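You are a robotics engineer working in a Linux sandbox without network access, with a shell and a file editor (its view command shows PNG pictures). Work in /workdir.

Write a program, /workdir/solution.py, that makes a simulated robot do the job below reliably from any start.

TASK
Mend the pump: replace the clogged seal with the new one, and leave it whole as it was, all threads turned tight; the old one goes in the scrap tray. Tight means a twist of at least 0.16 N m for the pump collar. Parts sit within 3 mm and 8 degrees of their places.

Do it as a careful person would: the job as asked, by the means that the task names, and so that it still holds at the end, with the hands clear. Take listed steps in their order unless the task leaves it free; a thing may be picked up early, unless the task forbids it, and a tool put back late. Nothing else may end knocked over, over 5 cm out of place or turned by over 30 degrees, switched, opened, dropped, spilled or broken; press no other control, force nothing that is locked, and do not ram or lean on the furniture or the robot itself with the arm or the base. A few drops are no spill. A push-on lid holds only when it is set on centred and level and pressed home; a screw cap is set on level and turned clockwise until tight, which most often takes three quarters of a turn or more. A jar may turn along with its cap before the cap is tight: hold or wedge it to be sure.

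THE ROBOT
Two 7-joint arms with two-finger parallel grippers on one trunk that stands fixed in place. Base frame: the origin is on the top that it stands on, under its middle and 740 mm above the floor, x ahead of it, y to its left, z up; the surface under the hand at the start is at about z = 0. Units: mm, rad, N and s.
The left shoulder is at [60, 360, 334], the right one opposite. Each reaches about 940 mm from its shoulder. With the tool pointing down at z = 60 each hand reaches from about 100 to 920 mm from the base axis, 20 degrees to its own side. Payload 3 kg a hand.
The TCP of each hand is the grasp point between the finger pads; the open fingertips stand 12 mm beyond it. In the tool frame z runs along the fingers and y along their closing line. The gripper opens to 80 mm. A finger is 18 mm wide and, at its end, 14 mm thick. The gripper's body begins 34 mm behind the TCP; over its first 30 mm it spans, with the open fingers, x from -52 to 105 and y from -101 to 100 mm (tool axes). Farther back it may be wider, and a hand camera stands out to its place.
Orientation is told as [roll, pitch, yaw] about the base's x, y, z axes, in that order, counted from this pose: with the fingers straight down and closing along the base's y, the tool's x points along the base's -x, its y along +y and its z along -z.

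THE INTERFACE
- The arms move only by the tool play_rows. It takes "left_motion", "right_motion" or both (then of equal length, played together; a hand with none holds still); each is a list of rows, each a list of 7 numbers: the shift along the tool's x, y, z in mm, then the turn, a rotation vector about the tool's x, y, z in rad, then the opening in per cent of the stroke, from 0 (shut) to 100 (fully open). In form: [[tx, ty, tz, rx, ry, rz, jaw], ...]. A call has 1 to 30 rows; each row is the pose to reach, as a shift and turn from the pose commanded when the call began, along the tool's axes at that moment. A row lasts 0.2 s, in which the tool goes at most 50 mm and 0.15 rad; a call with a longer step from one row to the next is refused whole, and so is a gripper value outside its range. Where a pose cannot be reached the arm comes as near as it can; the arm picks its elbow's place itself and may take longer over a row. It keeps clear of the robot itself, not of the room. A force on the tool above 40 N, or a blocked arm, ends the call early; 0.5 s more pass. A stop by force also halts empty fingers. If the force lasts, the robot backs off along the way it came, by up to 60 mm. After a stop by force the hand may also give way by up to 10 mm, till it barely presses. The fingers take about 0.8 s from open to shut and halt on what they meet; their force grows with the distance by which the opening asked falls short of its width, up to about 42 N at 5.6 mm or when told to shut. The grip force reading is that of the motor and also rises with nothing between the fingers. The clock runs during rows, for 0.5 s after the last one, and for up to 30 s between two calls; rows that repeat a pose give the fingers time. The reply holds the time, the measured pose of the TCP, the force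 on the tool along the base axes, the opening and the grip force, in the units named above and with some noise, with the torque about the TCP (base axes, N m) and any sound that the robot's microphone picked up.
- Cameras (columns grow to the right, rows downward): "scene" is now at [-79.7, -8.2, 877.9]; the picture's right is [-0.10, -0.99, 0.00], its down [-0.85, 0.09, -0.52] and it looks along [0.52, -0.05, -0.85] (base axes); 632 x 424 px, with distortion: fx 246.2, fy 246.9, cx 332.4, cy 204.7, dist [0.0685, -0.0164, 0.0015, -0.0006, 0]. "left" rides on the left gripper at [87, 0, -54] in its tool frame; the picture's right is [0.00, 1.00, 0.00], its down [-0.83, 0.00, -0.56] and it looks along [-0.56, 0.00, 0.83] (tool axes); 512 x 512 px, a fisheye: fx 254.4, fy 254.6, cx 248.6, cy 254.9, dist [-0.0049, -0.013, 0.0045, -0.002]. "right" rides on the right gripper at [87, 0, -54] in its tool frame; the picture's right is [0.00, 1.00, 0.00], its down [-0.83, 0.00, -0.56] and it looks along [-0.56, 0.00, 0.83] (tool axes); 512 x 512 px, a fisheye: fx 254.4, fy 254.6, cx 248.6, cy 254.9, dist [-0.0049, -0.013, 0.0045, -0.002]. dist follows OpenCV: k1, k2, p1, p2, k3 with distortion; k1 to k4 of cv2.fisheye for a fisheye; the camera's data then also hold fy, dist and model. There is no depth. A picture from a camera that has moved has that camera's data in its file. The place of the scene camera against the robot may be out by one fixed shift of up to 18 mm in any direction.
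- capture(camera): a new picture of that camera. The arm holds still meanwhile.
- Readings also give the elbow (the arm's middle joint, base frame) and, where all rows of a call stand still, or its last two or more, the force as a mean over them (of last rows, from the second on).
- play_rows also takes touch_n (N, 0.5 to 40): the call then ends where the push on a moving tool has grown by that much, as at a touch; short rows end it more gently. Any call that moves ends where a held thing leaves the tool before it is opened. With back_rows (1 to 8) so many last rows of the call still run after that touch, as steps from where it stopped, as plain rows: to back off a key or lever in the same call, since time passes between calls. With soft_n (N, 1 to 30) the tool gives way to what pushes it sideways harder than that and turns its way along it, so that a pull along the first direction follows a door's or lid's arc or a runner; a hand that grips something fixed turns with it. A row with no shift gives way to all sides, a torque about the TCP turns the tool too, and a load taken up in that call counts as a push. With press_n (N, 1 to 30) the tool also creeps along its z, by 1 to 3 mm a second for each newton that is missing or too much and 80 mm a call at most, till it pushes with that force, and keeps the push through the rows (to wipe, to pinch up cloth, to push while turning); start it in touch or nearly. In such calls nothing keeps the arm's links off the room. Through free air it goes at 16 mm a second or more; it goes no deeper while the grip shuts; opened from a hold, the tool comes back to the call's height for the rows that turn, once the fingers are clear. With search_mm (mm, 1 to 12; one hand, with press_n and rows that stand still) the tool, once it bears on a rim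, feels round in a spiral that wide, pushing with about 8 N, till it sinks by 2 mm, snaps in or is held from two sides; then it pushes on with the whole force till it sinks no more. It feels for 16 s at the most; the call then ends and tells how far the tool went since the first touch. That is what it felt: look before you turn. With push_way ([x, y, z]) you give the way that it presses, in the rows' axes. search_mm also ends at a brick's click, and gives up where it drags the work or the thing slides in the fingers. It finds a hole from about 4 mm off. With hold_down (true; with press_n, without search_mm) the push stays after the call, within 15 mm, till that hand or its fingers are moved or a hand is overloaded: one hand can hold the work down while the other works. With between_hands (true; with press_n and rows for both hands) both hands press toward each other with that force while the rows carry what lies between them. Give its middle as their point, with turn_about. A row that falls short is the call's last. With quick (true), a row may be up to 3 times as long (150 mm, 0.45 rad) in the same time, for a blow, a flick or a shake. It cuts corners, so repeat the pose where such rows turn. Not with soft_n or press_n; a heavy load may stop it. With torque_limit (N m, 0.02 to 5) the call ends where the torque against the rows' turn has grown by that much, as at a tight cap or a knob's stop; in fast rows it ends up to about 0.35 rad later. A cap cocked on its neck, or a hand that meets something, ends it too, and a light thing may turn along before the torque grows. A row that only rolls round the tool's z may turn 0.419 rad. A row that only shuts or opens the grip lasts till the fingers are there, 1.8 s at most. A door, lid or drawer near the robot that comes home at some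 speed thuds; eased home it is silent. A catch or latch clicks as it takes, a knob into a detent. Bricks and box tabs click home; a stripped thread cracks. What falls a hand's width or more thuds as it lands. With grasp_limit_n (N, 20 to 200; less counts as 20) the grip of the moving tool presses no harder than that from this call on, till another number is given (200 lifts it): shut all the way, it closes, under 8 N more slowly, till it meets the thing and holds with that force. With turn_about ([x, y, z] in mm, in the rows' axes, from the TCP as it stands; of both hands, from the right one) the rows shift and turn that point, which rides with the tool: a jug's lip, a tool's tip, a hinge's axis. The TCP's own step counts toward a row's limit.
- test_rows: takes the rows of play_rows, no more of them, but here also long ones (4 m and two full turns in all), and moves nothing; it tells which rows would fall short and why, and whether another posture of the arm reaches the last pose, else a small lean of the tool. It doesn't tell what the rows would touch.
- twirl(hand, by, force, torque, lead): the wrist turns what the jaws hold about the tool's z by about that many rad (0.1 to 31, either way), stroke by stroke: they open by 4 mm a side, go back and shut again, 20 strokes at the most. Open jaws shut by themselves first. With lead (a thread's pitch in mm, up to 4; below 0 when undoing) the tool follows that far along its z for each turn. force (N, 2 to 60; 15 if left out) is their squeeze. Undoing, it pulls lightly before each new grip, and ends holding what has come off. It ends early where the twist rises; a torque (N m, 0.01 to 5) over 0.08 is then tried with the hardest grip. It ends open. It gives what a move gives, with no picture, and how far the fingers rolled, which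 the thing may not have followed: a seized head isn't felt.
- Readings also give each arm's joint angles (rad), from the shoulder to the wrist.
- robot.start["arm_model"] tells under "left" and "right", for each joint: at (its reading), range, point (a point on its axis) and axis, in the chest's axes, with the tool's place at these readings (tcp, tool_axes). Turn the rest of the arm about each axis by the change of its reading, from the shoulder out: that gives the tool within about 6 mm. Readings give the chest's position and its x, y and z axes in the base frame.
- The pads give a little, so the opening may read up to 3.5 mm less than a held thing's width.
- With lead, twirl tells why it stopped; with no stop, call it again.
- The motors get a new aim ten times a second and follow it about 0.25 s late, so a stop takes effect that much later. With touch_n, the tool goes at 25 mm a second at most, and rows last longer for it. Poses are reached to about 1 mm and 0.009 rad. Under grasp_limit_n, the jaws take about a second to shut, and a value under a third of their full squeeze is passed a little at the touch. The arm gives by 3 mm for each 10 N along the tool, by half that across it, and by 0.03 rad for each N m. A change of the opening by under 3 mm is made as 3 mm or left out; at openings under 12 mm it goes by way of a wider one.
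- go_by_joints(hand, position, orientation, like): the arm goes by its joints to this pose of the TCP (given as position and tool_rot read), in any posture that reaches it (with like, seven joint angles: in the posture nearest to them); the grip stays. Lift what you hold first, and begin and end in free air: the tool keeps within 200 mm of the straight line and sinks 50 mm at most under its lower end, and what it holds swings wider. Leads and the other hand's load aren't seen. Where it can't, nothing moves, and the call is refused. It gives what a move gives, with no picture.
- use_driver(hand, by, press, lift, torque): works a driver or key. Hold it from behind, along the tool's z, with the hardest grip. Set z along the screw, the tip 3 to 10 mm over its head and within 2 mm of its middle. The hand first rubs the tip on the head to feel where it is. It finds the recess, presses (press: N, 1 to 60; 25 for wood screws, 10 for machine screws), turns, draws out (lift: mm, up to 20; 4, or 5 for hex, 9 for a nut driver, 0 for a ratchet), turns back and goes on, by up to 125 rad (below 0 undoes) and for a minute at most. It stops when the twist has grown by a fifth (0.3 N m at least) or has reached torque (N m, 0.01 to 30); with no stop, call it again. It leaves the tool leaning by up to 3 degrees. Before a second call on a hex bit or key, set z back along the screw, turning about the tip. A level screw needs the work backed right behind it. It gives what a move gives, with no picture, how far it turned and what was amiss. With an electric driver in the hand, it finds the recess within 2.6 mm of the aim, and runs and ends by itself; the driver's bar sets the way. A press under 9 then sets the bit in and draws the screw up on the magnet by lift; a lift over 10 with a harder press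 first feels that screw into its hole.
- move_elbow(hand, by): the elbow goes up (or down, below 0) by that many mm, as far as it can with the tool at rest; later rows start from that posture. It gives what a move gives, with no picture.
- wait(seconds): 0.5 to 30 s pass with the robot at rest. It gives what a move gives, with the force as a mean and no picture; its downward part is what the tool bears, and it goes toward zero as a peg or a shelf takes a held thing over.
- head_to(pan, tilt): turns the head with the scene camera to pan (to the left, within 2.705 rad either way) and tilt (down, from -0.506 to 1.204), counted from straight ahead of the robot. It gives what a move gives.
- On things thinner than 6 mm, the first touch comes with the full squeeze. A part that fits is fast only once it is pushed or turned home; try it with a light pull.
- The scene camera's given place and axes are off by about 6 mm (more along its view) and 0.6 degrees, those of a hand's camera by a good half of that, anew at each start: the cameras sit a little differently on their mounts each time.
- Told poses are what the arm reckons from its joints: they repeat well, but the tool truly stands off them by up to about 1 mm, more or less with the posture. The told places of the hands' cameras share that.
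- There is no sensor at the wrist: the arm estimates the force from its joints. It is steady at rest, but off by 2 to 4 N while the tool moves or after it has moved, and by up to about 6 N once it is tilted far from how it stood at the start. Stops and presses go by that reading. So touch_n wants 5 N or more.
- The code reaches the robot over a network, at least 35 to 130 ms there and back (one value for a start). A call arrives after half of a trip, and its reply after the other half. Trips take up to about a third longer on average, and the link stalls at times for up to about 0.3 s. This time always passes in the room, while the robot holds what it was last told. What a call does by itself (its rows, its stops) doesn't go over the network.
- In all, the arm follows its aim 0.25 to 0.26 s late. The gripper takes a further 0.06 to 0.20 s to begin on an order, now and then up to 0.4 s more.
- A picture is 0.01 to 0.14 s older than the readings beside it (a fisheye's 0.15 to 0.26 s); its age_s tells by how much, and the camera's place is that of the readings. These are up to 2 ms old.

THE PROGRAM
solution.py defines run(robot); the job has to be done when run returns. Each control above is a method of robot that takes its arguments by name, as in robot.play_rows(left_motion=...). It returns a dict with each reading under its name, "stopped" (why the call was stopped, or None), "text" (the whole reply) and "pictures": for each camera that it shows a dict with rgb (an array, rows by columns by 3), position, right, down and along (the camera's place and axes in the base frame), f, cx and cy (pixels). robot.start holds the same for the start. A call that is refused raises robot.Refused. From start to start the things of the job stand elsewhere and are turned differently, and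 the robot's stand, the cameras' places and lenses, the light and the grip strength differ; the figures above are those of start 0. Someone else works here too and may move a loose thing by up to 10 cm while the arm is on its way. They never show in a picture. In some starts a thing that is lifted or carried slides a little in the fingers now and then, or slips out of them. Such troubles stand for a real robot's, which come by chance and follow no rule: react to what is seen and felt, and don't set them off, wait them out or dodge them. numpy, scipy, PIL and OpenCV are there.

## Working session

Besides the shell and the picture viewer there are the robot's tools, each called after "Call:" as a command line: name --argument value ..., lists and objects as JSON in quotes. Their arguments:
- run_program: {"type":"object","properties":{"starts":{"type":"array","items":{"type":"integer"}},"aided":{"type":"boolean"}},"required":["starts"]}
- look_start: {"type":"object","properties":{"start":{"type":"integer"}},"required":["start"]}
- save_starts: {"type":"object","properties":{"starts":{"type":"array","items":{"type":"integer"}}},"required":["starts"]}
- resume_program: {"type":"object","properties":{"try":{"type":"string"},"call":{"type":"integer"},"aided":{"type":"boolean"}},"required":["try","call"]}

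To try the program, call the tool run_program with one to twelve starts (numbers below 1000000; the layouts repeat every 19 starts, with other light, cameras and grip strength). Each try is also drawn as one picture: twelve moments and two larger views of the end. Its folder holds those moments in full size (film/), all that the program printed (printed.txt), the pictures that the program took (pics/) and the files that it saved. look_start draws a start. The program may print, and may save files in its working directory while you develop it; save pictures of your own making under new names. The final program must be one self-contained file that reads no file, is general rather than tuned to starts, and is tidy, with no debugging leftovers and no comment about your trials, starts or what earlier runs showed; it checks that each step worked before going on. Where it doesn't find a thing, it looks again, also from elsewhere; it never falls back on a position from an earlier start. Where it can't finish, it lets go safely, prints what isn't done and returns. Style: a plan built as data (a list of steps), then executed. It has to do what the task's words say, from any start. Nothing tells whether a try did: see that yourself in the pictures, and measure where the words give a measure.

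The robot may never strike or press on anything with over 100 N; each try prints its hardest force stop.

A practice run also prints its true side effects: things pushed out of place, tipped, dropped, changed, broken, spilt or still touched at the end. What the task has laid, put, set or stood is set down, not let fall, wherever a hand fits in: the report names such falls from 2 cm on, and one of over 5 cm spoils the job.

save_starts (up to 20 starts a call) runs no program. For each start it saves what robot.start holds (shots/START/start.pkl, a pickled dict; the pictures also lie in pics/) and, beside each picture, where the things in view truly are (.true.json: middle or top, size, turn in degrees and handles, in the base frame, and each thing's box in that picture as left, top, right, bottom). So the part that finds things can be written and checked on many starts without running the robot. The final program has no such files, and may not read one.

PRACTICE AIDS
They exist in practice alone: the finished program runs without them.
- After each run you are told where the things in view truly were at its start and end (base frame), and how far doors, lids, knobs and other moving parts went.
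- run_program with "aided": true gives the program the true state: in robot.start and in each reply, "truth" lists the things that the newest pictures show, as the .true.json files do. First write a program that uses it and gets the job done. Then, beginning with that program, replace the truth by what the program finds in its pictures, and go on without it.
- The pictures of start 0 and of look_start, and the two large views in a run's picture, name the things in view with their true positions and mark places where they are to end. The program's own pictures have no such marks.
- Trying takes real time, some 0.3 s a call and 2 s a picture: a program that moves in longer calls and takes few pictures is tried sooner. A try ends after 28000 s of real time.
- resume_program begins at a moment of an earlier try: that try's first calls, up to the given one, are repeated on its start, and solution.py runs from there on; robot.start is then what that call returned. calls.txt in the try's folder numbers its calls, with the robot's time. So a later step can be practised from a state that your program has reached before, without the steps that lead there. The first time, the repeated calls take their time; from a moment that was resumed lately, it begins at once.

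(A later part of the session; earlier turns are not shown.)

View /workdir/tmp/v.png

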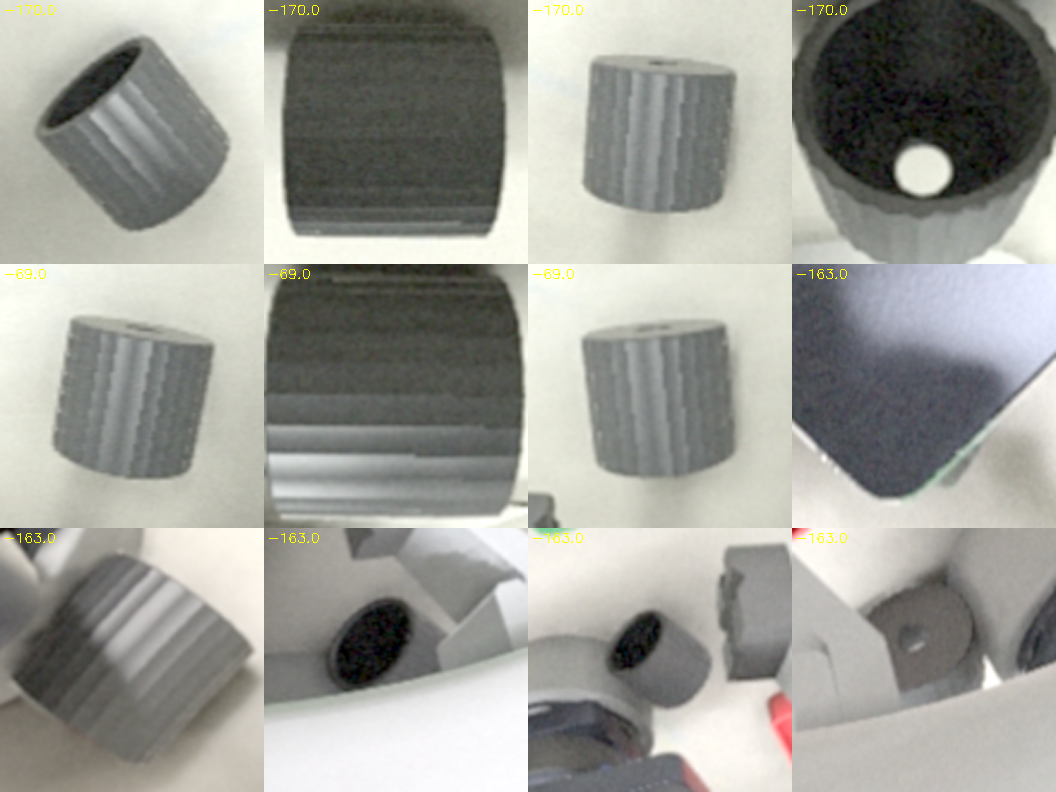

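```bash
cd /workdir; ls; wc -l src/*; cat mk.sh; cat src/a_head.py src/b_arm.py
```

```text
__pycache__
dev
mk.sh
pics
runs
shots
solution.py
src
start0
tmp
    88 src/a_head.py
   132 src/b_arm.py
   165 src/c_room.py
   399 src/d_plan.py
   142 src/e_body.py
   337 src/f1_view.py
   148 src/f2_eyes.py
    78 src/f_aided.py
   483 src/g_job.py
    84 src/z_dev.py
    25 src/z_drop.py
    21 src/z_drop2.py
    17 src/z_lie.py
    19 src/z_res.py
     6 src/z_t1.py
  2144 total
#!/bin/bash
cd /workdir; cat src/a_head.py src/b_arm.py src/c_room.py src/d_plan.py src/e_body.py src/f1_view.py src/f2_eyes.py src/g_job.py "$@" > solution.py; python3 -m py_compile solution.py && wc -l solution.py
"""Mend the pump: take it apart, scrap the clogged seal, fit the new one and rebuild it.

Lengths are in mm, angles in rad and forces in N; places are in the robot's base frame.
"""
import itertools
import math
from contextlib import suppress
from dataclasses import dataclass, field, replace
from functools import cached_property, partial
from operator import itemgetter

import cv2
import numpy as np
from scipy.spatial.transform import Rotation

HANDS = ("left", "right")
UP = np.array([0.0, 0.0, 1.0])
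DEG = math.pi / 180


class Trouble(Exception):
    """A step did not work; the text says how."""


# ------------------------------------------------------------------ geometry

def unit(v):
    v = np.asarray(v, float)
    return v / np.linalg.norm(v, axis=-1, keepdims=True)


def wrap(angle):
    return (angle + math.pi) % math.tau - math.pi


def turned(vector):
    return Rotation.from_rotvec(vector).as_matrix()


def about_z(angle):
    return turned(np.multiply.outer(angle, UP))


def heading(axes):
    """The way that the first of the axes points, seen from above."""
    return math.atan2(axes[1, 0], axes[0, 0])


def facing(yaw, pitch=0.0, roll=0.0):
    """Tool axes with the camera toward yaw; pitch lowers the camera, roll slants the closing line."""
    angles = np.stack(np.broadcast_arrays(pitch, roll, yaw), -1)
    return Rotation.from_euler("yxz", angles).as_matrix() * [1, -1, -1]


def combinations(*values):
    return np.array(list(itertools.product(*values)), float).T


def box_distance(points, middle, half, yaw=0.0, rounding=0.0):
    x, y, z = np.moveaxis(np.abs((points - middle) @ about_z(yaw)) - half + rounding, -1, 0)
    outside = np.sqrt(np.maximum(x, 0) ** 2 + np.maximum(y, 0) ** 2 + np.maximum(z, 0) ** 2)
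    return outside + np.minimum(np.maximum(np.maximum(x, y), z), 0) - rounding


def rod_distance(points, start, end, radius):
    way = np.subtract(end, start)
    share = np.clip((points - start) @ way / (way @ way), 0, 1)
    return np.linalg.norm(points - start - share[..., None] * way, axis=-1) - radius


def column_distance(points, place, radius, top):
    side = np.hypot(points[..., 0] - place[0], points[..., 1] - place[1]) - radius
    above = points[..., 2] - top
    return np.hypot(np.maximum(side, 0), np.maximum(above, 0)) + np.minimum(np.maximum(side, above), 0)


def gaps(balls, others):
    """Least gap between each set of balls (x, y, z, radius) and each of the other sets."""
    flat = others.reshape(-1, 4).astype(np.float32)
    least = []
    for chunk in np.array_split(balls.astype(np.float32), 1 + len(balls) * len(others) // 400):
        own = chunk.reshape(-1, 4)
        square = (own[:, :3] ** 2).sum(1)[:, None] + (flat[:, :3] ** 2).sum(1) - 2 * own[:, :3] @ flat[:, :3].T
        gap = np.sqrt(np.maximum(square, 0)) - own[:, 3:] - flat[:, 3]
        least.append(gap.reshape(len(chunk), balls.shape[1], len(others), others.shape[1]).min((1, 3)))
    return np.concatenate(least)


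# ------------------------------------------------------------------ the arms

GRIPPER = np.array(
    [(x, y, z, 20) for x in (-11, 11) for y in np.linspace(-83, 83, 7) for z in (-53, -86)]
    + [(-37, y, z, 16) for y in (-6, 6) for z in (-57, -70)]
    + [(48, 0, -76, 12), (68, 0, -72, 13), (88, 0, -62, 20), (97, 0, -67, 20)]
    + [(0, y, -137, 33) for y in (-62, 62)], float)
FINGER = np.array([(0, 7, 3, 9), (0, 11, -10, 11), (0, 16, -24, 12)], float)
JOINT_SPARE = np.array([0.15, 0.15, 0.15, 0.07, 0.15, 0.12, 0.15])


def gripper_balls(opening):
    """The gripper as balls in the tool's axes; the fingers come last."""
    finger = FINGER + [0, opening / 2, 0, 0]
    return np.vstack([GRIPPER, finger, finger * [1, -1, 1, 1]])


def posed(balls, position, axes):
    """Balls given in the tool's axes, for each of the tool's poses."""
    middles = balls[:, :3] @ axes.swapaxes(-1, -2) + position[:, None]
    return np.concatenate([middles, np.broadcast_to(balls[:, 3:], middles.shape[:2] + (1,))], -1)


class Arm:
    """Kinematics and outline of one arm; the methods take a batch of postures."""

    def __init__(self, model, chest):
        self.at, self.range = np.array(model["at"]), np.array(model["range"])
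        self.point, self.axis = np.array(model["point"]) + chest, unit(model["axis"])
        self.tcp = np.array(model["tcp"]) + chest
        self.axes = Rotation.from_matrix(np.array(model["tool_axes"]).T).as_matrix()
        self.crosses = [np.cross(np.eye(3), axis) for axis in self.axis]
        self.shoulder, upper, elbow, wrist = self.point[1:5]
        self.side = np.sign(self.shoulder[1])
        upper = unit(upper - self.shoulder)
        fore = self.axis[4] * np.sign(self.axis[4] @ (wrist - elbow))
        inward, tool = -self.side * self.axis[5], self.axes[:, 2]
        rods = [
            (1, self.shoulder, -230 * UP, -60 * UP, 62, 4),
            (2, self.shoulder, -72 * self.axis[1], 72 * self.axis[1], 60, 3),
            (2, self.shoulder, 70 * upper, 230 * upper, 60, 4),
            (3, elbow, -62 * self.axis[3], 62 * self.axis[3], 58, 3),
            (4, wrist, -330 * fore, -210 * fore, 58, 3),
            (5, wrist, 55 * inward - 170 * fore, 75 * inward - 110 * fore, 36, 2),
            (5, wrist, 85 * inward - 60 * fore, 85 * inward, 42, 2),
            (6, wrist, 45 * inward, 0 * inward, 52, 2),
            (6, self.tcp, -259 * tool, -259 * tool, 42, 1),
            (6, self.tcp, -217 * tool, -140 * tool, 48, 3)]
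        self.link = np.array([rod[0] for rod in rods for _ in range(rod[-1])])
        self.middle = np.vstack([at + np.linspace(a, b, n) for _, at, a, b, _, n in rods])
        self.radius = np.array([radius for *_, radius, n in rods for _ in range(n)], float)

    def frames(self, q):
        axes, origins = np.empty((len(q), 8, 3, 3)), np.zeros((len(q), 8, 3))
        axes[:, 0] = np.eye(3)
        for i, cross in enumerate(self.crosses):
            angle = (q[:, i] - self.at[i])[:, None, None]
            axes[:, i + 1] = axes[:, i] @ (np.eye(3) + np.sin(angle) * cross + (1 - np.cos(angle)) * (cross @ cross))
            origins[:, i + 1] = origins[:, i] + (axes[:, i] - axes[:, i + 1]) @ self.point[i]
        return axes, origins

    def tool(self, q):
        axes, origins = self.frames(q)
        return axes[:, 7] @ self.tcp + origins[:, 7], axes[:, 7] @ self.axes

    def balls(self, q, hand):
        """The outline of the arm, followed by the given balls that ride on its tool."""
        axes, origins = self.frames(q)
        middles = np.einsum("nkij,kj->nki", axes[:, self.link], self.middle) + origins[:, self.link]
        arm = np.concatenate([middles, np.broadcast_to(self.radius[:, None], middles.shape[:2] + (1,))], -1)
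        return np.concatenate([arm, posed(hand, axes[:, 7] @ self.tcp + origins[:, 7], axes[:, 7] @ self.axes)], 1)

    def spare(self, q):
        """How far the joints stay from the limits that are kept to."""
        return (np.minimum(q - self.range[:, 0], self.range[:, 1] - q) - JOINT_SPARE).min(-1)

    def solve(self, position, axes, q, rounds=8, keep=None):
        """Move the postures q to the poses by the least joint motion; tell which got there.

        With keep, the joints stay that much inside the limits that are kept to.
        """
        q, error = np.array(q, float), np.full(len(q), np.inf)
        position, axes = np.broadcast_to(position, (len(q), 3)), np.broadcast_to(axes, (len(q), 3, 3))
        inside = JOINT_SPARE + (-np.inf if keep is None else keep)
        low, high = self.range[:, 0] + inside, self.range[:, 1] - inside
        busy = np.arange(len(q))
        for _ in range(rounds):
            links, origins = self.frames(q[busy])
            tcp = links[:, 7] @ self.tcp + origins[:, 7]
            twist = Rotation.from_matrix(axes[busy] @ (links[:, 7] @ self.axes).swapaxes(1, 2)).as_rotvec()
            miss = np.hstack([(position[busy] - tcp) / 300, twist])
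            error[busy] = np.abs(miss).max(1)
            ways = np.einsum("nkij,kj->nki", links[:, :7], self.axis)
            points = np.einsum("nkij,kj->nki", links[:, :7], self.point) + origins[:, :7]
            jacobian = np.concatenate([np.cross(ways, tcp[:, None] - points) / 300, ways], 2)
            for _ in range(1 if keep is None else 2):
                square = jacobian.swapaxes(1, 2) @ jacobian + 3e-4 * np.eye(6)
                step = (jacobian @ np.linalg.solve(square, miss[..., None]))[..., 0]
                jacobian[((q[busy] <= low) & (step < 0)) | ((q[busy] >= high) & (step > 0))] = 0
            step *= 0.45 / np.maximum(np.abs(step).max(1, keepdims=True), 0.45)
            q[busy] = np.clip(q[busy] + step, low, high)
            busy = busy[error[busy] > 1e-3]
            if not len(busy):
                break
        return q, error < 2e-3

    def postures(self, position, axes, random):
        """One posture for each pose, sought from a random elbow and wrist."""
        n = len(axes)
        wrist = position - 207 * axes[:, :, 2] - self.shoulder
        heading = -self.side * np.arctan2(wrist[:, 1], wrist[:, 0])
        swing = random.normal(0, 0.6, n)
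        roll = np.where(random.random(n) < 0.6, random.normal(0, 0.6, n), random.uniform(-2.6, 2.6, n))
        q = np.column_stack([heading + swing, random.normal(0, 0.3, n), -swing, np.full(n, 2.6),
                             roll, 0.9 - 0.25 * np.abs(roll), np.zeros(n)])
        left = self.tool(q)[1].swapaxes(1, 2) @ axes
        spin = np.arctan2(left[:, 1, 0] - left[:, 0, 1], left[:, 0, 0] + left[:, 1, 1])
        centre = self.range[6].mean()
        q[:, 6] = centre + wrap(spin * (self.axis[6] @ self.axes[:, 2]) - centre + random.normal(0, 0.3, n))
        return self.solve(position, axes, q, rounds=30, keep=0.06)

    def follow(self, q, shift, spin=0.0, steps=4):
        """The postures along a straight shift and a turn about the vertical, and where they are sound."""
        position, axes = self.tool(q)
        path, sound = [q], [np.ones(len(q), bool)]
        for share in np.linspace(0, 1, steps + 1)[1:]:
            q, there = self.solve(position + share * shift, about_z(share * spin) @ axes, q)
            sound.append(sound[-1] & there & (self.spare(q) > 0) & (np.abs(q - path[-1]).max(1) < 0.8))
            path.append(q)
        return np.stack(path, 1), np.stack(sound, 1)
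```

```bash
cd /workdir; cat src/c_room.py src/d_plan.py
```

```text
# ------------------------------------------------------------------ the things

UPRIGHT, ON_SIDE, UPSIDE_DOWN = (0, 0), (90, 0), (180, 90)    # degrees of tilt, and of twist about the own axis


@dataclass(frozen=True)
class Part:
    """A round part of the pump; its heights count from its underside."""
    rings: tuple         # (radius, from, to) of each cylinder that it is made of, and of circles on its ends
    lies: tuple          # the ways in which it can rest when it is not upright
    grip: float          # height of the TCP in a grasp
    seat: float          # height of its underside over the table when it is in the pump
    squeeze: float
    proud: float = 0.0   # how much higher it rests there before it is pressed or turned home
    spout: float = 0.0   # how far a spout stands out from the axis

    @property
    def radius(self):
        return max(ring[0] for ring in self.rings)

    @property
    def height(self):
        return self.rings[-1][2]

    @property
    def overlap(self):
        """How far it can slide down in the fingers before it leaves them."""
        return self.height - self.grip + 12

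    def widths(self, fallen=False):
        """How wide it may be between the fingers; once it has fallen, it may also be taken by its ends or along its spout."""
        return [2 * self.radius] + [self.height, self.radius + max(self.spout, self.radius)] * fallen

    def opening(self, fallen=False, spare=16):
        return min(max(self.widths(fallen)) + spare, 80)

    def balls(self, foot, axes):
        """The part as balls, with the middle of its underside at foot."""
        balls = [(0, 0, self.height / 2, math.hypot(self.radius, self.height / 2))]
        if self.spout:
            balls += [(self.spout - back, 0, self.grip, 9) for back in (20, 6)]
        return posed(np.array(balls, float), foot[None], axes[None])[0]

    def depth(self, axes):
        """How far it reaches down from its middle when it is turned to these axes."""
        across, up = np.hypot(axes[..., 0, 2:], axes[..., 1, 2:]), axes[..., 2, 2:]
        return np.max([radius * across + (self.height / 2 - end) * up for radius, *ends in self.rings for end in ends], 0)

    def foot(self, place, axes):
        """Where the middle of its underside is when it rests on a place, turned to these axes."""
        return place + self.depth(axes) * UP - self.height / 2 * axes[..., 2]


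SEAL = Part(((5.3, 0, 0), (8.5, 0, 6), (13, 6, 16), (5.3, 16, 16)), ((50, 0), ON_SIDE, UPSIDE_DOWN),
            grip=20.0, seat=101, squeeze=20)
PARTS = {
    "head": Part(((3.9, 0, 0), (14.2, 0, 16), (17.2, 16, 19.5), (15.4, 22, 22)), ((79, 77), (79, -77), UPSIDE_DOWN),
                 grip=18.5, seat=143, squeeze=200, proud=6.5, spout=52),
    "spring": Part(((9, 0, 22),), (ON_SIDE,), grip=16.0, seat=120, squeeze=20),
    "collar": Part(((18.6, 0, 0), (22, 0, 40), (5.5, 40, 40)), (ON_SIDE, UPSIDE_DOWN),
                   grip=41.0, seat=80, squeeze=200, proud=9.0),
    "old seal": SEAL,
    "new seal": SEAL,
}
BARREL = ((17.5, 91, 92.5), (12, 92.5, 107), (9.5, 107, 107),    # flange, tube and bore
          (5, 100, 143), (2.8, 152, 152))                        # plunger and its tip
JUG_HALF = np.array([55, 55, 36.0])
TRAY_HALF, TRAY_FLOOR = np.array([55, 45, 12.5]), 4.0
LEAFLET_WIDTH, LEAFLET_DEPTH, LEAFLET_HEIGHT, LEAFLET_LEAN = 420.0, 193.0, 265.0, 30 * DEG
PLUNGER_TOP, PLUNGER_PLAY = 152.0, 28.0
CLEAR = PLUNGER_TOP + 22  # from this height on, fingers and parts may travel over the pump
PANEL_BEHIND = 450.0     # the bench's back panel stands this far beyond the jug, which is bolted down
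LEAD = 3.0 / math.tau    # how far the collar's thread rises for each rad


@dataclass
class Thing:
    place: np.ndarray    # the middle of what it rests on
    yaw: float = 0.0
    lie: tuple = UPRIGHT  # a part that has fallen tilts toward its yaw

    @property
    def axes(self):
        return about_z(self.yaw) @ Rotation.from_euler("YZ", self.lie, degrees=True).as_matrix()

    @property
    def fallen(self):
        return self.lie != UPRIGHT

    @property
    def on_side(self):
        return self.lie not in (UPRIGHT, UPSIDE_DOWN)

    @property
    def site(self):
        """What a part stands on."""
        return ("table", "tray", "jug", "pump")[np.searchsorted((2, 50, 76), self.place[2])]


@dataclass
class Room:
    """What stands where, and how much room that leaves."""
    things: dict = field(default_factory=dict)

    def without(self, name):
        return Room({key: thing for key, thing in self.things.items() if key != name})

    def floor(self, place):
        """The place on the table, in the tray or on the jug that lies under the given one."""
        place = place * [1, 1, 0]
        if self.distances("jug", place + JUG_HALF * UP) < -4:
            return place + 2 * JUG_HALF * UP
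        return place + TRAY_FLOOR * UP * (self.distances("tray", place + TRAY_HALF * UP) < -12)

    def distances(self, name, points):
        """Distance of the points from one thing, less the berth that it is given."""
        place, yaw = self.things[name].place, self.things[name].yaw
        if name == "jug":
            body = box_distance(points, place + JUG_HALF * UP, JUG_HALF, yaw, 10)
            frame = box_distance(points, place, (64, 64, 18), yaw)
            tabs = box_distance(points, place, (14, 84, 6), yaw)
            return np.min([body, frame, tabs, column_distance(points, place, 30, 78)], 0) - 4
        if name == "plunger":
            return np.minimum(column_distance(points, place, 22, 120), column_distance(points, place, 5, PLUNGER_TOP))
        if name == "tray":
            return box_distance(points, place + TRAY_HALF * UP, TRAY_HALF, yaw) - 6
        if name == "leaflet":
            x, y, z = np.moveaxis((points - place) @ about_z(yaw), -1, 0)
            face = z * math.sin(LEAFLET_LEAN) - (x + LEAFLET_DEPTH / 2) * math.cos(LEAFLET_LEAN)
            out = np.stack([face, np.abs(y) - LEAFLET_WIDTH / 2, z - LEAFLET_HEIGHT, x - LEAFLET_DEPTH / 2], -1)
            out = np.concatenate([out[..., :1], np.linalg.norm(np.maximum(out[..., 1:], 0), axis=-1, keepdims=True)], -1)
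            beyond = np.maximum(-LEAFLET_DEPTH / 2 - x, 0)
            return np.max([out[..., 0], np.hypot(out[..., 1], beyond)], 0) - 16
        if name == "panel":
            return place[0] - points[..., 0] - 15
        if name == "unseen":
            return points[..., 2] - place[2]
        part, axes = PARTS[name], self.things[name].axes
        points = (points - place - part.depth(axes) * UP) @ axes
        distance = column_distance(np.abs(points), (0, 0), part.radius, part.height / 2)
        if part.spout:
            distance = np.minimum(distance, rod_distance(points, 6 * UP, (part.spout - 5, 0, 6), 7))
        return distance - 4

    @staticmethod
    def robot_distance(points):
        """Distance from the camera post and the feet of the arms."""
        side = np.abs(points * [0, 1, 0]) + points * [1, 0, 1]
        return np.min([box_distance(side, (0, 0, 92), (70, 28, 13)), box_distance(side, (0, 0, 40), (42, 37, 48)),
                       column_distance(side, (0, 0), 51, 40), rod_distance(side, (-8, 0, 100), (-160, 0, 820), 21),
                       rod_distance(side, (-160, 0, 850), (-110, 0, 860), 80),
                       box_distance(side, (20, 360, 0), (115, 95, 22), rounding=15),
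                       column_distance(side, (60, 360), 96, 147),
                       box_distance(side, (20, 360, 0), (110, 78, 110), rounding=45)], 0) - 10

    def slack(self, balls, touch=(), loose=0):
        """Room to spare between each set of balls and each thing; the last `loose` balls may meet those in touch."""
        points, radii = balls[..., :3], balls[..., 3]
        spare = {name: self.distances(name, points) for name in self.things}
        spare.update(table=points[..., 2] - 2, robot=self.robot_distance(points))
        for name in set(touch) & set(spare):
            spare[name][:, balls.shape[1] - loose:] = np.inf
        return np.column_stack([(distance - radii).min(1) for distance in spare.values()])


# ------------------------------------------------------------------ planning of poses and ways

YAWS = np.arange(0, 360, 5) * DEG
SPOUT_YAWS = YAWS[np.abs(np.cos(YAWS)) > 0.75]    # those that keep the fingers off a spout at yaw 0
PITCHES = np.array([0, -15, 15, -30, -42, -51]) * DEG
STEEPEST = 30 * DEG      # at a higher pitch the hand's camera would meet the table
REST = np.array([0.64, -0.87, -0.79, 2.43, -0.58, 1.43, 0.16])    # either arm, out of the way with its tool down
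CEILING = 560.0          # the hands stay under this
HOVER = 45.0             # how far over a grasp or a set-down the hand stops to look
PUMP = ("plunger", "head", "spring", "collar", "old seal", "new seal")


@dataclass
class Station:
    """A pose for one hand, with the postures from there out into free air."""
    hand: str
    point: np.ndarray
    axes: np.ndarray
    path: np.ndarray
    cost: float
    sweep: float = 0.0   # how far the hand can turn anticlockwise there


@dataclass
class Hold:
    """A part in a hand: where its underside is and how it is turned, in the tool's axes."""
    name: str
    hand: str
    place: np.ndarray
    axes: np.ndarray
    rest: np.ndarray     # its axes when it is set down, but for a turn about the vertical
    fallen: bool

    @classmethod
    def of(cls, name, thing, hand, point, axes):
        """The hold of fingers that close on a thing, which draws an upright one to their middle."""
        part, rest = PARTS[name], np.eye(3)
        place = axes.T @ (part.foot(thing.place, thing.axes) - point) * [1, thing.fallen, 1]
        if thing.fallen:
            rest = turned([0, righting(name, thing, axes), 0]) @ about_z(-heading(axes)) @ thing.axes
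        return cls(name, hand, place, axes.T @ thing.axes, rest, thing.fallen)

    def thing(self, point, axes):
        """The part as it is at a pose of the tool."""
        own = axes @ self.axes
        return Thing(point + axes @ self.place - PARTS[self.name].foot(np.zeros(3), own), heading(own))

    def balls(self):
        return PARTS[self.name].balls(self.place, self.axes)


def righting(name, thing, axes):
    """By how much a hand that takes a fallen part with these axes pitches to tip it a quarter turn toward upright.

    It is 0 where the hand has no room to pitch that far.
    """
    tilt, pitch = thing.lie[0] * DEG, math.asin(-axes[2, 0])
    way = -round(math.cos(heading(axes) - thing.yaw)) if thing.on_side or name == "head" else 1
    if name == "spring" or not thing.on_side:    # either way will do
        way = abs(way) * np.sign(-10 * DEG - pitch)
    turn = np.clip(way * tilt, PITCHES.min() - pitch, STEEPEST - pitch)
    return turn * (abs(turn) > min(tilt, 90 * DEG) - 20 * DEG)


def other(hand):
    return HANDS[hand == "left"]


def motion(a, b):
    """The cost of going from one posture to another; rolling the forearm swings the hand about most."""
    change = a - b
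    return np.abs(change) @ [1, 5, 1, 5, 10, 5, 1.5] + 3 * abs(change[0] + change[2])


class Planner:
    """Finds poses and ways that keep the arms off the things and off each other."""

    def __init__(self, start, room):
        self.room, self.random = room, np.random.default_rng(0)
        self.arms = {hand: Arm(start["arm_model"][hand], np.array(start["chest position"])) for hand in HANDS}
        self.refused = {hand: np.empty((0, 3, 3)) for hand in HANDS}

    def slack(self, hand, q, balls, touch=(), beside=REST):
        """Room to spare toward each thing in each posture, with the other arm at rest or in the posture beside."""
        arm = self.arms[hand]
        outline = arm.balls(q, balls)
        neighbour = self.arms[other(hand)].balls(beside[None], gripper_balls(50))
        column, moving = outline[:1, :4], outline[:, np.sum(arm.link <= 2):]
        wrist = outline[:, np.sum(arm.link <= 4):]
        barrel = outline[:, 4:7]
        own = np.linalg.norm(wrist[:, :, None, :3] - barrel[:, None, :, :3], axis=-1) - wrist[:, :, None, 3] - barrel[:, None, :, 3]
        point, axes = arm.tool(q)
        shunned = np.abs(self.marks(hand, q)[:, None] - self.refused[hand]).max((2, 3)).min(1, initial=100)
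        return np.column_stack([self.room.slack(moving, touch, len(balls) - len(GRIPPER)), gaps(outline, neighbour) - 12,
                                gaps(wrist, column) - 10, own.min((1, 2)) - 10, shunned - 25,
                                CEILING - point[:, 2], -100 * (axes[:, 2, 2] + 0.1)])

    def marks(self, hand, q):
        """Three points on the tool that tell its pose in each posture."""
        return posed(np.array([(0, 0, 0, 0), (0, 80, -60, 0), (80, 0, -60, 0)], float), *self.arms[hand].tool(q))[..., :3]

    def shun(self, hand, posture):
        """Keep away from a pose that the robot would not take."""
        self.refused[hand] = np.vstack([self.refused[hand], self.marks(hand, posture[None])])

    def stations(self, hand, points, axes, costs, balls, touch, ways_out, tries=400):
        """The sound ones among the poses, cheapest first.

        Each of ways_out is a rise and a retreat along the tool, made one after the other.
        """
        arm, points = self.arms[hand], np.broadcast_to(points, (len(axes), 3))
        costs = np.broadcast_to(costs, len(axes))
        chosen = self.random.permutation(len(axes))[:3 * tries]
        chosen = chosen[self.room.slack(posed(balls, points[chosen], axes[chosen]), touch, len(balls) - len(GRIPPER)).min(1) > 0]
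        if not len(chosen):
            return []
        chosen = np.resize(chosen, tries)
        q, sound = arm.postures(points[chosen], axes[chosen], self.random)
        path = q[:, None]
        for rise, retreat in ways_out:
            chosen, path = chosen[sound], path[sound]
            if not len(chosen):
                return []
            more, sound = arm.follow(path[:, -1], rise * UP - retreat * axes[chosen, :, 2], steps=2)
            path, sound = np.concatenate([path, more[:, 1:]], 1), sound[:, -1]
        chosen, path = chosen[sound], path[sound]
        if not len(chosen):
            return []
        distinct = np.unique(np.column_stack([chosen, np.round(path[:, 0, :5] / 0.4)]), axis=0, return_index=True)[1]
        chosen, path = chosen[distinct], path[distinct]
        slack = self.slack(hand, path.reshape(-1, 7), balls, touch).reshape(len(path), -1).min(1)
        cost = costs[chosen] + np.maximum(15 - slack, 0) + self.strain(hand, path)
        return [Station(hand, points[chosen[i]], axes[chosen[i]], path[i], cost[i]) for i in np.argsort(cost) if slack[i] > 0]

    def strain(self, hand, path):
        """The cost of postures near the joints' limits, with a low elbow or with a rolled forearm."""
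        arm, q = self.arms[hand], path[:, 0]
        axes, origins = arm.frames(q)
        elbow = axes[:, 3] @ arm.point[3] + origins[:, 3]
        return (60 * np.maximum(0.12 - arm.spare(path).min(1), 0) + np.maximum(630 - elbow[:, 2], 0) / 15
< truncated lines 306-322 >
...ame]
        square = thing.on_side or thing.fallen and part.spout
        axes = facing(thing.yaw + (YAWS[::18] if square else SPOUT_YAWS if part.spout else YAWS), pitch, roll)
        points = thing.place + max(part.grip, tip_height(part, pitch, roll)) * UP
        if thing.fallen:
            points = thing.place + np.maximum(part.depth(thing.axes), tip_height(part, pitch, roll)) * UP
            ahead, across = unit(axes[:, :, 0] * [1, 1, 0]), axes[:, :, 1] * [1, 1, 0]
            points = points + max(part.spout - part.radius, 0) / 2 * (across @ thing.axes[:, :1]) * across
            topward = max(17 - (part.height / 2 if thing.on_side else part.radius), 3.5)    # for the tips to clear the table later
            points = points - topward * np.sign([[righting(name, thing, tool)] for tool in axes]) * ahead
        touch = PUMP if thing.site == "pump" else (name, "table", thing.site)
        rise = max(HOVER, CLEAR - thing.place[2]) if thing.site == "pump" else HOVER
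        return self.stations(hand, points, axes, tilt_cost(pitch, roll), gripper_balls(part.opening(thing.fallen)), touch, [(rise, 0)])

    def set_down(self, hold, goal, posture, limit=np.inf):
        """The cheapest station for putting a held part at its goal that can be reached from the posture, or None."""
        name, part, jug = hold.name, PARTS[hold.name], self.room.things["jug"]
        places, touch, rise, costs = jug.place[None] + part.seat * UP, PUMP + ("jug",), CLEAR - part.seat, np.zeros(1)
        if goal == "tray":
            places, touch, rise = self.room.things["tray"].place[None] + TRAY_FLOOR * UP, ("tray", "table"), HOVER
        elif goal == "table":
            (places, costs), touch, rise = self.free_places(name, hold.fallen), ("table",), HOVER
        elif hold.fallen:
            return None
        yaws = [self.room.things["plunger"].yaw] if goal == "pump" and part.spout else YAWS[::1 + (goal == "table")]
        index, yaws = combinations(range(len(places)), yaws)
        index, own = index.astype(int), about_z(yaws) @ hold.rest
        costs = costs[index] + 15 * hold.fallen * np.cos(yaws - self.random.choice(YAWS))    # try a fallen part another way
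        axes = own @ hold.axes.T
        balls = np.vstack([gripper_balls(part.opening(hold.fallen)), hold.balls()])
        room, self.room = self.room, self.room.without(name)
        try:
            ends = self.stations(hold.hand, part.foot(places[index], own) - axes @ hold.place, axes, costs, balls, touch,
                                 [(max(rise, HOVER), 0)], tries=int(np.clip(12 * len(index), 150, 900)))
            ends = [replace(end, cost=end.cost + motion(end.path[-1], posture)) for end in ends]
            return self.reachable([end for end in ends if end.cost < limit], posture, balls)
        finally:
            self.room = room

    def reachable(self, stations, posture, balls, beside=REST, tries=3):
        """The cheapest of the stations to which there is a way from the posture, or None."""
        tried = []
        for station in sorted(stations, key=lambda station: station.cost):
            if len(tried) < tries and all(motion(station.path[-1], failed) > 8 for failed in tried):
                if self.route(station.hand, posture, station.path[-1], balls, beside):
                    return station
                tried.append(station.path[-1])
        return None

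    def free_places(self, name, fallen):
        """Places on the table with room for a part, and what each costs; one that has fallen is given more room."""
        part, jug = PARTS[name], self.room.things["jug"]
        x, y = combinations(np.arange(90, 460, 15), np.arange(-390, 391, 15))
        places = np.column_stack([x, y, np.zeros(len(x))])
        room = self.room.without(name)
        spare = np.min([room.distances(thing, places + 10 * UP) for thing in room.things]
                       + [room.robot_distance(places + 10 * UP)], 0) - max(part.radius, part.spout - 15)
        costs = (np.linalg.norm(places - jug.place, axis=1) / 15 + np.maximum(60 - spare, 0) / 3 + fallen * np.maximum(150 - spare, 0) / 2
                 + np.maximum(110 - room.distances("leaflet", places), 0) / 15)
        best = [i for i in np.argsort(costs) if spare[i] > 28][:250]
        return places[best], costs[best]

    def transfer(self, name, goal, postures):
        """The best grasp from which a part can be brought to its goal, or None."""
        part, thing = PARTS[name], self.room.things[name]
        if thing.fallen and goal == "pump":
            return self.tipping(name, postures)
        leans = [(pitch, 0.0) for pitch in PITCHES]
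        if goal == "table":
            leans += [(pitch, roll * DEG) for roll in (10, -10, 16, -16) for pitch in PITCHES[:4]]
        best, least = None, np.inf
        for pitch, roll in leans[:1] if name == "collar" and goal == "pump" else leans:
            for hand in HANDS if least > tilt_cost(pitch, roll) + 20 else ():
                for grasp in self.ranked(self.grasps(hand, name, pitch, roll), postures)[:4 if part.spout or thing.fallen else 1]:
                    cost = self.effort(name, grasp, goal, postures, least)
                    if cost < least:
                        best, least = grasp, cost
        return best

    def tipping(self, name, postures):
        """A grasp from which a fallen part can be tipped toward upright on the table, or None."""
        for pitches in ((PITCHES.min(), STEEPEST), PITCHES[:-1]):
            grasps = [grasp for pitch in pitches for hand in HANDS for grasp in self.grasps(hand, name, pitch)
                      if righting(name, self.room.things[name], grasp.axes)]
            for grasp in self.ranked(grasps, postures)[:6]:
                if self.effort(name, grasp, "table", postures) < np.inf:
                    return grasp
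        return None

    @staticmethod
    def ranked(grasps, postures):
        """The grasps, cheapest first, with the cost of getting to them."""
        for grasp in grasps:
            grasp.cost += 0.3 * motion(grasp.path[-1], postures[grasp.hand])
        return sorted(grasps, key=lambda grasp: grasp.cost)

    def effort(self, name, grasp, goal, postures, limit=np.inf):
        """The cost of bringing a part to its goal with a grasp; infinite if that cannot be done within the limit."""
        hand, thing = grasp.hand, self.room.things[name]
        end = self.set_down(Hold.of(name, thing, hand, grasp.point, grasp.axes), goal, grasp.path[-1], limit - grasp.cost)
        way = end and self.route(hand, postures[hand], grasp.path[-1], gripper_balls(PARTS[name].opening(thing.fallen)))
        return grasp.cost + end.cost if way else np.inf

    def strokes(self, hand):
        """The station on the collar from which the hand can turn it farthest, or None."""
        arm, part = self.arms[hand], PARTS["collar"]
        point = self.room.things["jug"].place + (part.seat + part.grip) * UP
        balls, rise, step = gripper_balls(part.opening()), CLEAR - part.seat, 0.25
        found = self.stations(hand, point, facing(YAWS), 0, balls, PUMP, [(rise, 0)], tries=250)
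        if not found:
            return None
        sound = True
        for end in (0, -1):
            path, fine = arm.follow(np.array([station.path[end] for station in found]), np.zeros(3), 16 * step, 16)
            roomy = self.slack(hand, path.reshape(-1, 7), balls, PUMP).min(1).reshape(len(path), -1) > 0
            sound = sound & fine & roomy & (arm.spare(path) > 0.03)
        sweeps = (np.cumprod(sound, 1).sum(1) - 1) * step
        best = np.argmin([station.cost + 60 / max(sweep, 0.01) for station, sweep in zip(found, sweeps)])
        return replace(found[best], sweep=sweeps[best], cost=found[best].cost + 60 / max(sweeps[best], 0.01))

    def pulls(self):
        """Two stations, or None: one hand pulls the head off while the other holds the jug down."""
        things, part = self.room.things, PARTS["head"]
        head, jug, pairs = things["head"], things["jug"], []
        x, y, yaw, pitch, roll = combinations(*[(-38, -19, 0, 19, 38)] * 2, YAWS[::4], np.array([-58, -45, -30, 30, 45]) * DEG,
                                              np.array([-45, -25, 0, 25, 45]) * DEG)
        press = facing(yaw, pitch, roll)
        tips = jug.place + np.column_stack([x, y, np.full(len(x), 83)]) @ about_z(jug.yaw).T - 3 * press[:, :, 2]
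        lean = 15 * (1 + press[:, 2, 2])
        for hand in HANDS:
            yaws, pitches = combinations(SPOUT_YAWS, PITCHES)
            pullers = self.stations(hand, head.place + part.grip * UP, facing(head.yaw + yaws, pitches), tilt_cost(pitches, 0) / 2,
                                    gripper_balls(part.opening()), PUMP, [(PLUNGER_PLAY, 0), (30, 0)], tries=1500)
            things["head"] = Thing(head.place + PLUNGER_PLAY * UP, head.yaw)
            holders = self.stations(other(hand), tips, press, lean, gripper_balls(0), ("jug",), [(14, 0), (20, 40)], tries=4000)
            things["head"] = head
            if not pullers or not holders:
                continue
            pullers, holders = pullers[::1 + len(pullers) // 90], holders[::1 + len(holders) // 300]
            upper, lower = (np.array([station.path for station in stations]) for stations in (pullers, holders))
            gap = np.min([gaps(self.arms[hand].balls(upper[:, i], gripper_balls(opening)),
                               self.arms[other(hand)].balls(lower[:, k], gripper_balls(0)))
                          for i, k, opening in ((0, 4, part.opening()), (4, 4, part.opening()), (2, 0, 34), (2, 2, 34), (4, 0, 34))], 0)
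            cost = np.add.outer([s.cost for s in pullers], [s.cost for s in holders]) + np.maximum(35 - gap, 0)
            pairs += [(cost[i, k], pullers[i], holders[k]) for i, k in np.argwhere(gap > 12)]
        tried = []
        for _, puller, holder in sorted(pairs, key=lambda pair: pair[0]):
            if len(tried) < 8 and all(motion(holder.path[-1], failed) > 8 for failed in tried):
                if (self.route(holder.hand, REST, holder.path[-1], gripper_balls(0))
                        and self.route(puller.hand, REST, puller.path[-1], gripper_balls(part.opening()), holder.path[-1])):
                    return puller, holder
                tried.append(holder.path[-1])
        return None

    def route(self, hand, start, goal, balls, beside=REST, effort=120):
        """Postures that lead from start to goal through free air, as low as may be; None if there are none."""
        arm = self.arms[hand]
        floor = np.minimum(self.slack(hand, np.array([start, goal]), balls, beside=beside).min(0), 12) - 1

        def advance(a, b):
            """How far each line from a posture of a to one of b is free, as a share of it."""
            steps, done = 1 + (np.abs(b - a).max(1) / 0.04).astype(int), np.zeros(len(a), int)
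            busy = np.arange(len(a))
            while len(busy):
                ahead = max(60 // len(busy), 3)
                shares = np.minimum((done[busy, None] + np.arange(1, ahead + 1)) / steps[busy, None], 1)
                lines = a[busy, None] + shares[..., None] * (b - a)[busy, None]
                free = (self.slack(hand, lines.reshape(-1, 7), balls, beside=beside) > floor).all(1).reshape(shares.shape)
                done[busy] += np.cumprod(free, 1).sum(1)
                busy = busy[free.all(1) & (done[busy] < steps[busy])]
            return np.minimum(done / steps, 1)

        def clear(a, b):
            return advance(a[None], b[None])[0] == 1

        def rise(q):
            path, sound = arm.follow(q[None], 320 * UP, steps=8)
            path = path[0, sound[0]]
            return path[:1 + np.cumprod(advance(path[:-1], path[1:]) == 1).sum()] if len(path) > 1 else path

        if clear(start, goal):
            return [goal]
        outs, ins = rise(start), rise(goal)
        for i, k in sorted(itertools.product(range(0, len(outs)), range(0, len(ins))), key=sum)[1:30]:
            if clear(outs[i], ins[k]):
                way = [*outs[:i + 1], *ins[k::-1]]
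                break
        else:
            way = self.explore(arm, outs, ins, advance, effort)
        if way is None and effort and min(motion(start, REST), motion(goal, REST)) > 5:
            back = self.route(hand, start, REST, balls, beside)
            forth = back and self.route(hand, REST, goal, balls, beside)
            way = forth and [start, *back, *forth]
        if way is None:
            return None
        short = [way.pop(0)]
        while way:
            reach = next(n for n in range(len(way) - 1, -1, -1) if n == 0 or clear(short[-1], way[n]))
            short.append(way[reach])
            way = way[reach + 1:]
        return short[1:]

    def explore(self, arm, outs, ins, advance, effort):
        """Grow a tree of free postures from each of two chains until they meet; return the way through."""
        trees = [[chain, np.arange(len(chain)) - 1] for chain in (outs, ins)]
        low = np.maximum(np.minimum(outs[0], ins[0]) - 0.9, arm.range[:, 0] + JOINT_SPARE)
        high = np.minimum(np.maximum(outs[0], ins[0]) + 0.9, arm.range[:, 1] - JOINT_SPARE)

        def grow(tree, aims, stride):
            nearest = np.linalg.norm(aims[:, None] - tree[0], axis=2).argmin(1)
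            way = aims - tree[0][nearest]
            way *= stride / np.maximum(np.abs(way).max(1, keepdims=True), stride)
            share = advance(tree[0][nearest], tree[0][nearest] + way)
            fresh = tree[0][nearest] + share[:, None] * way
            tree[:] = np.vstack([tree[0], fresh]), np.r_[tree[1], nearest]
            return fresh

        def branch(tree, index):
            return [] if index < 0 else branch(tree, tree[1][index]) + [tree[0][index]]

        for turn in range(effort):
            own, far = trees[turn % 2], trees[1 - turn % 2]
            seeds = own[0][self.random.integers(len(own[0]), size=12)]
            points, axes = arm.tool(seeds)
            nearby = arm.solve(points + self.random.normal(30 * UP, 50, (12, 3)), turned(self.random.normal(0, 0.3, (12, 3))) @ axes,
                               seeds + self.random.normal(0, 0.15, (12, 7)), rounds=4, keep=0)[0]
            fresh = grow(own, np.vstack([nearby, self.random.uniform(low, high, (12, 7))]), 0.7)
            met = np.flatnonzero(np.abs(grow(far, fresh, 1.5) - fresh).max(1) < 1e-6)
            if len(met):
                first, second = (branch(tree, len(tree[0]) - len(fresh) + met[0]) for tree in trees)
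                return first + second[-2::-1]
        return None


def tip_height(part, pitch, roll):
    """The least height of the TCP that keeps the leaning fingertips off the table."""
    return 1.5 + 12 * math.cos(pitch) * math.cos(roll) + 9 * abs(math.sin(pitch)) + (part.radius + 19) * abs(math.sin(roll))


def tilt_cost(pitch, roll):
    return (0.6 * np.abs(pitch) + 5 * np.abs(roll)) / DEG
```

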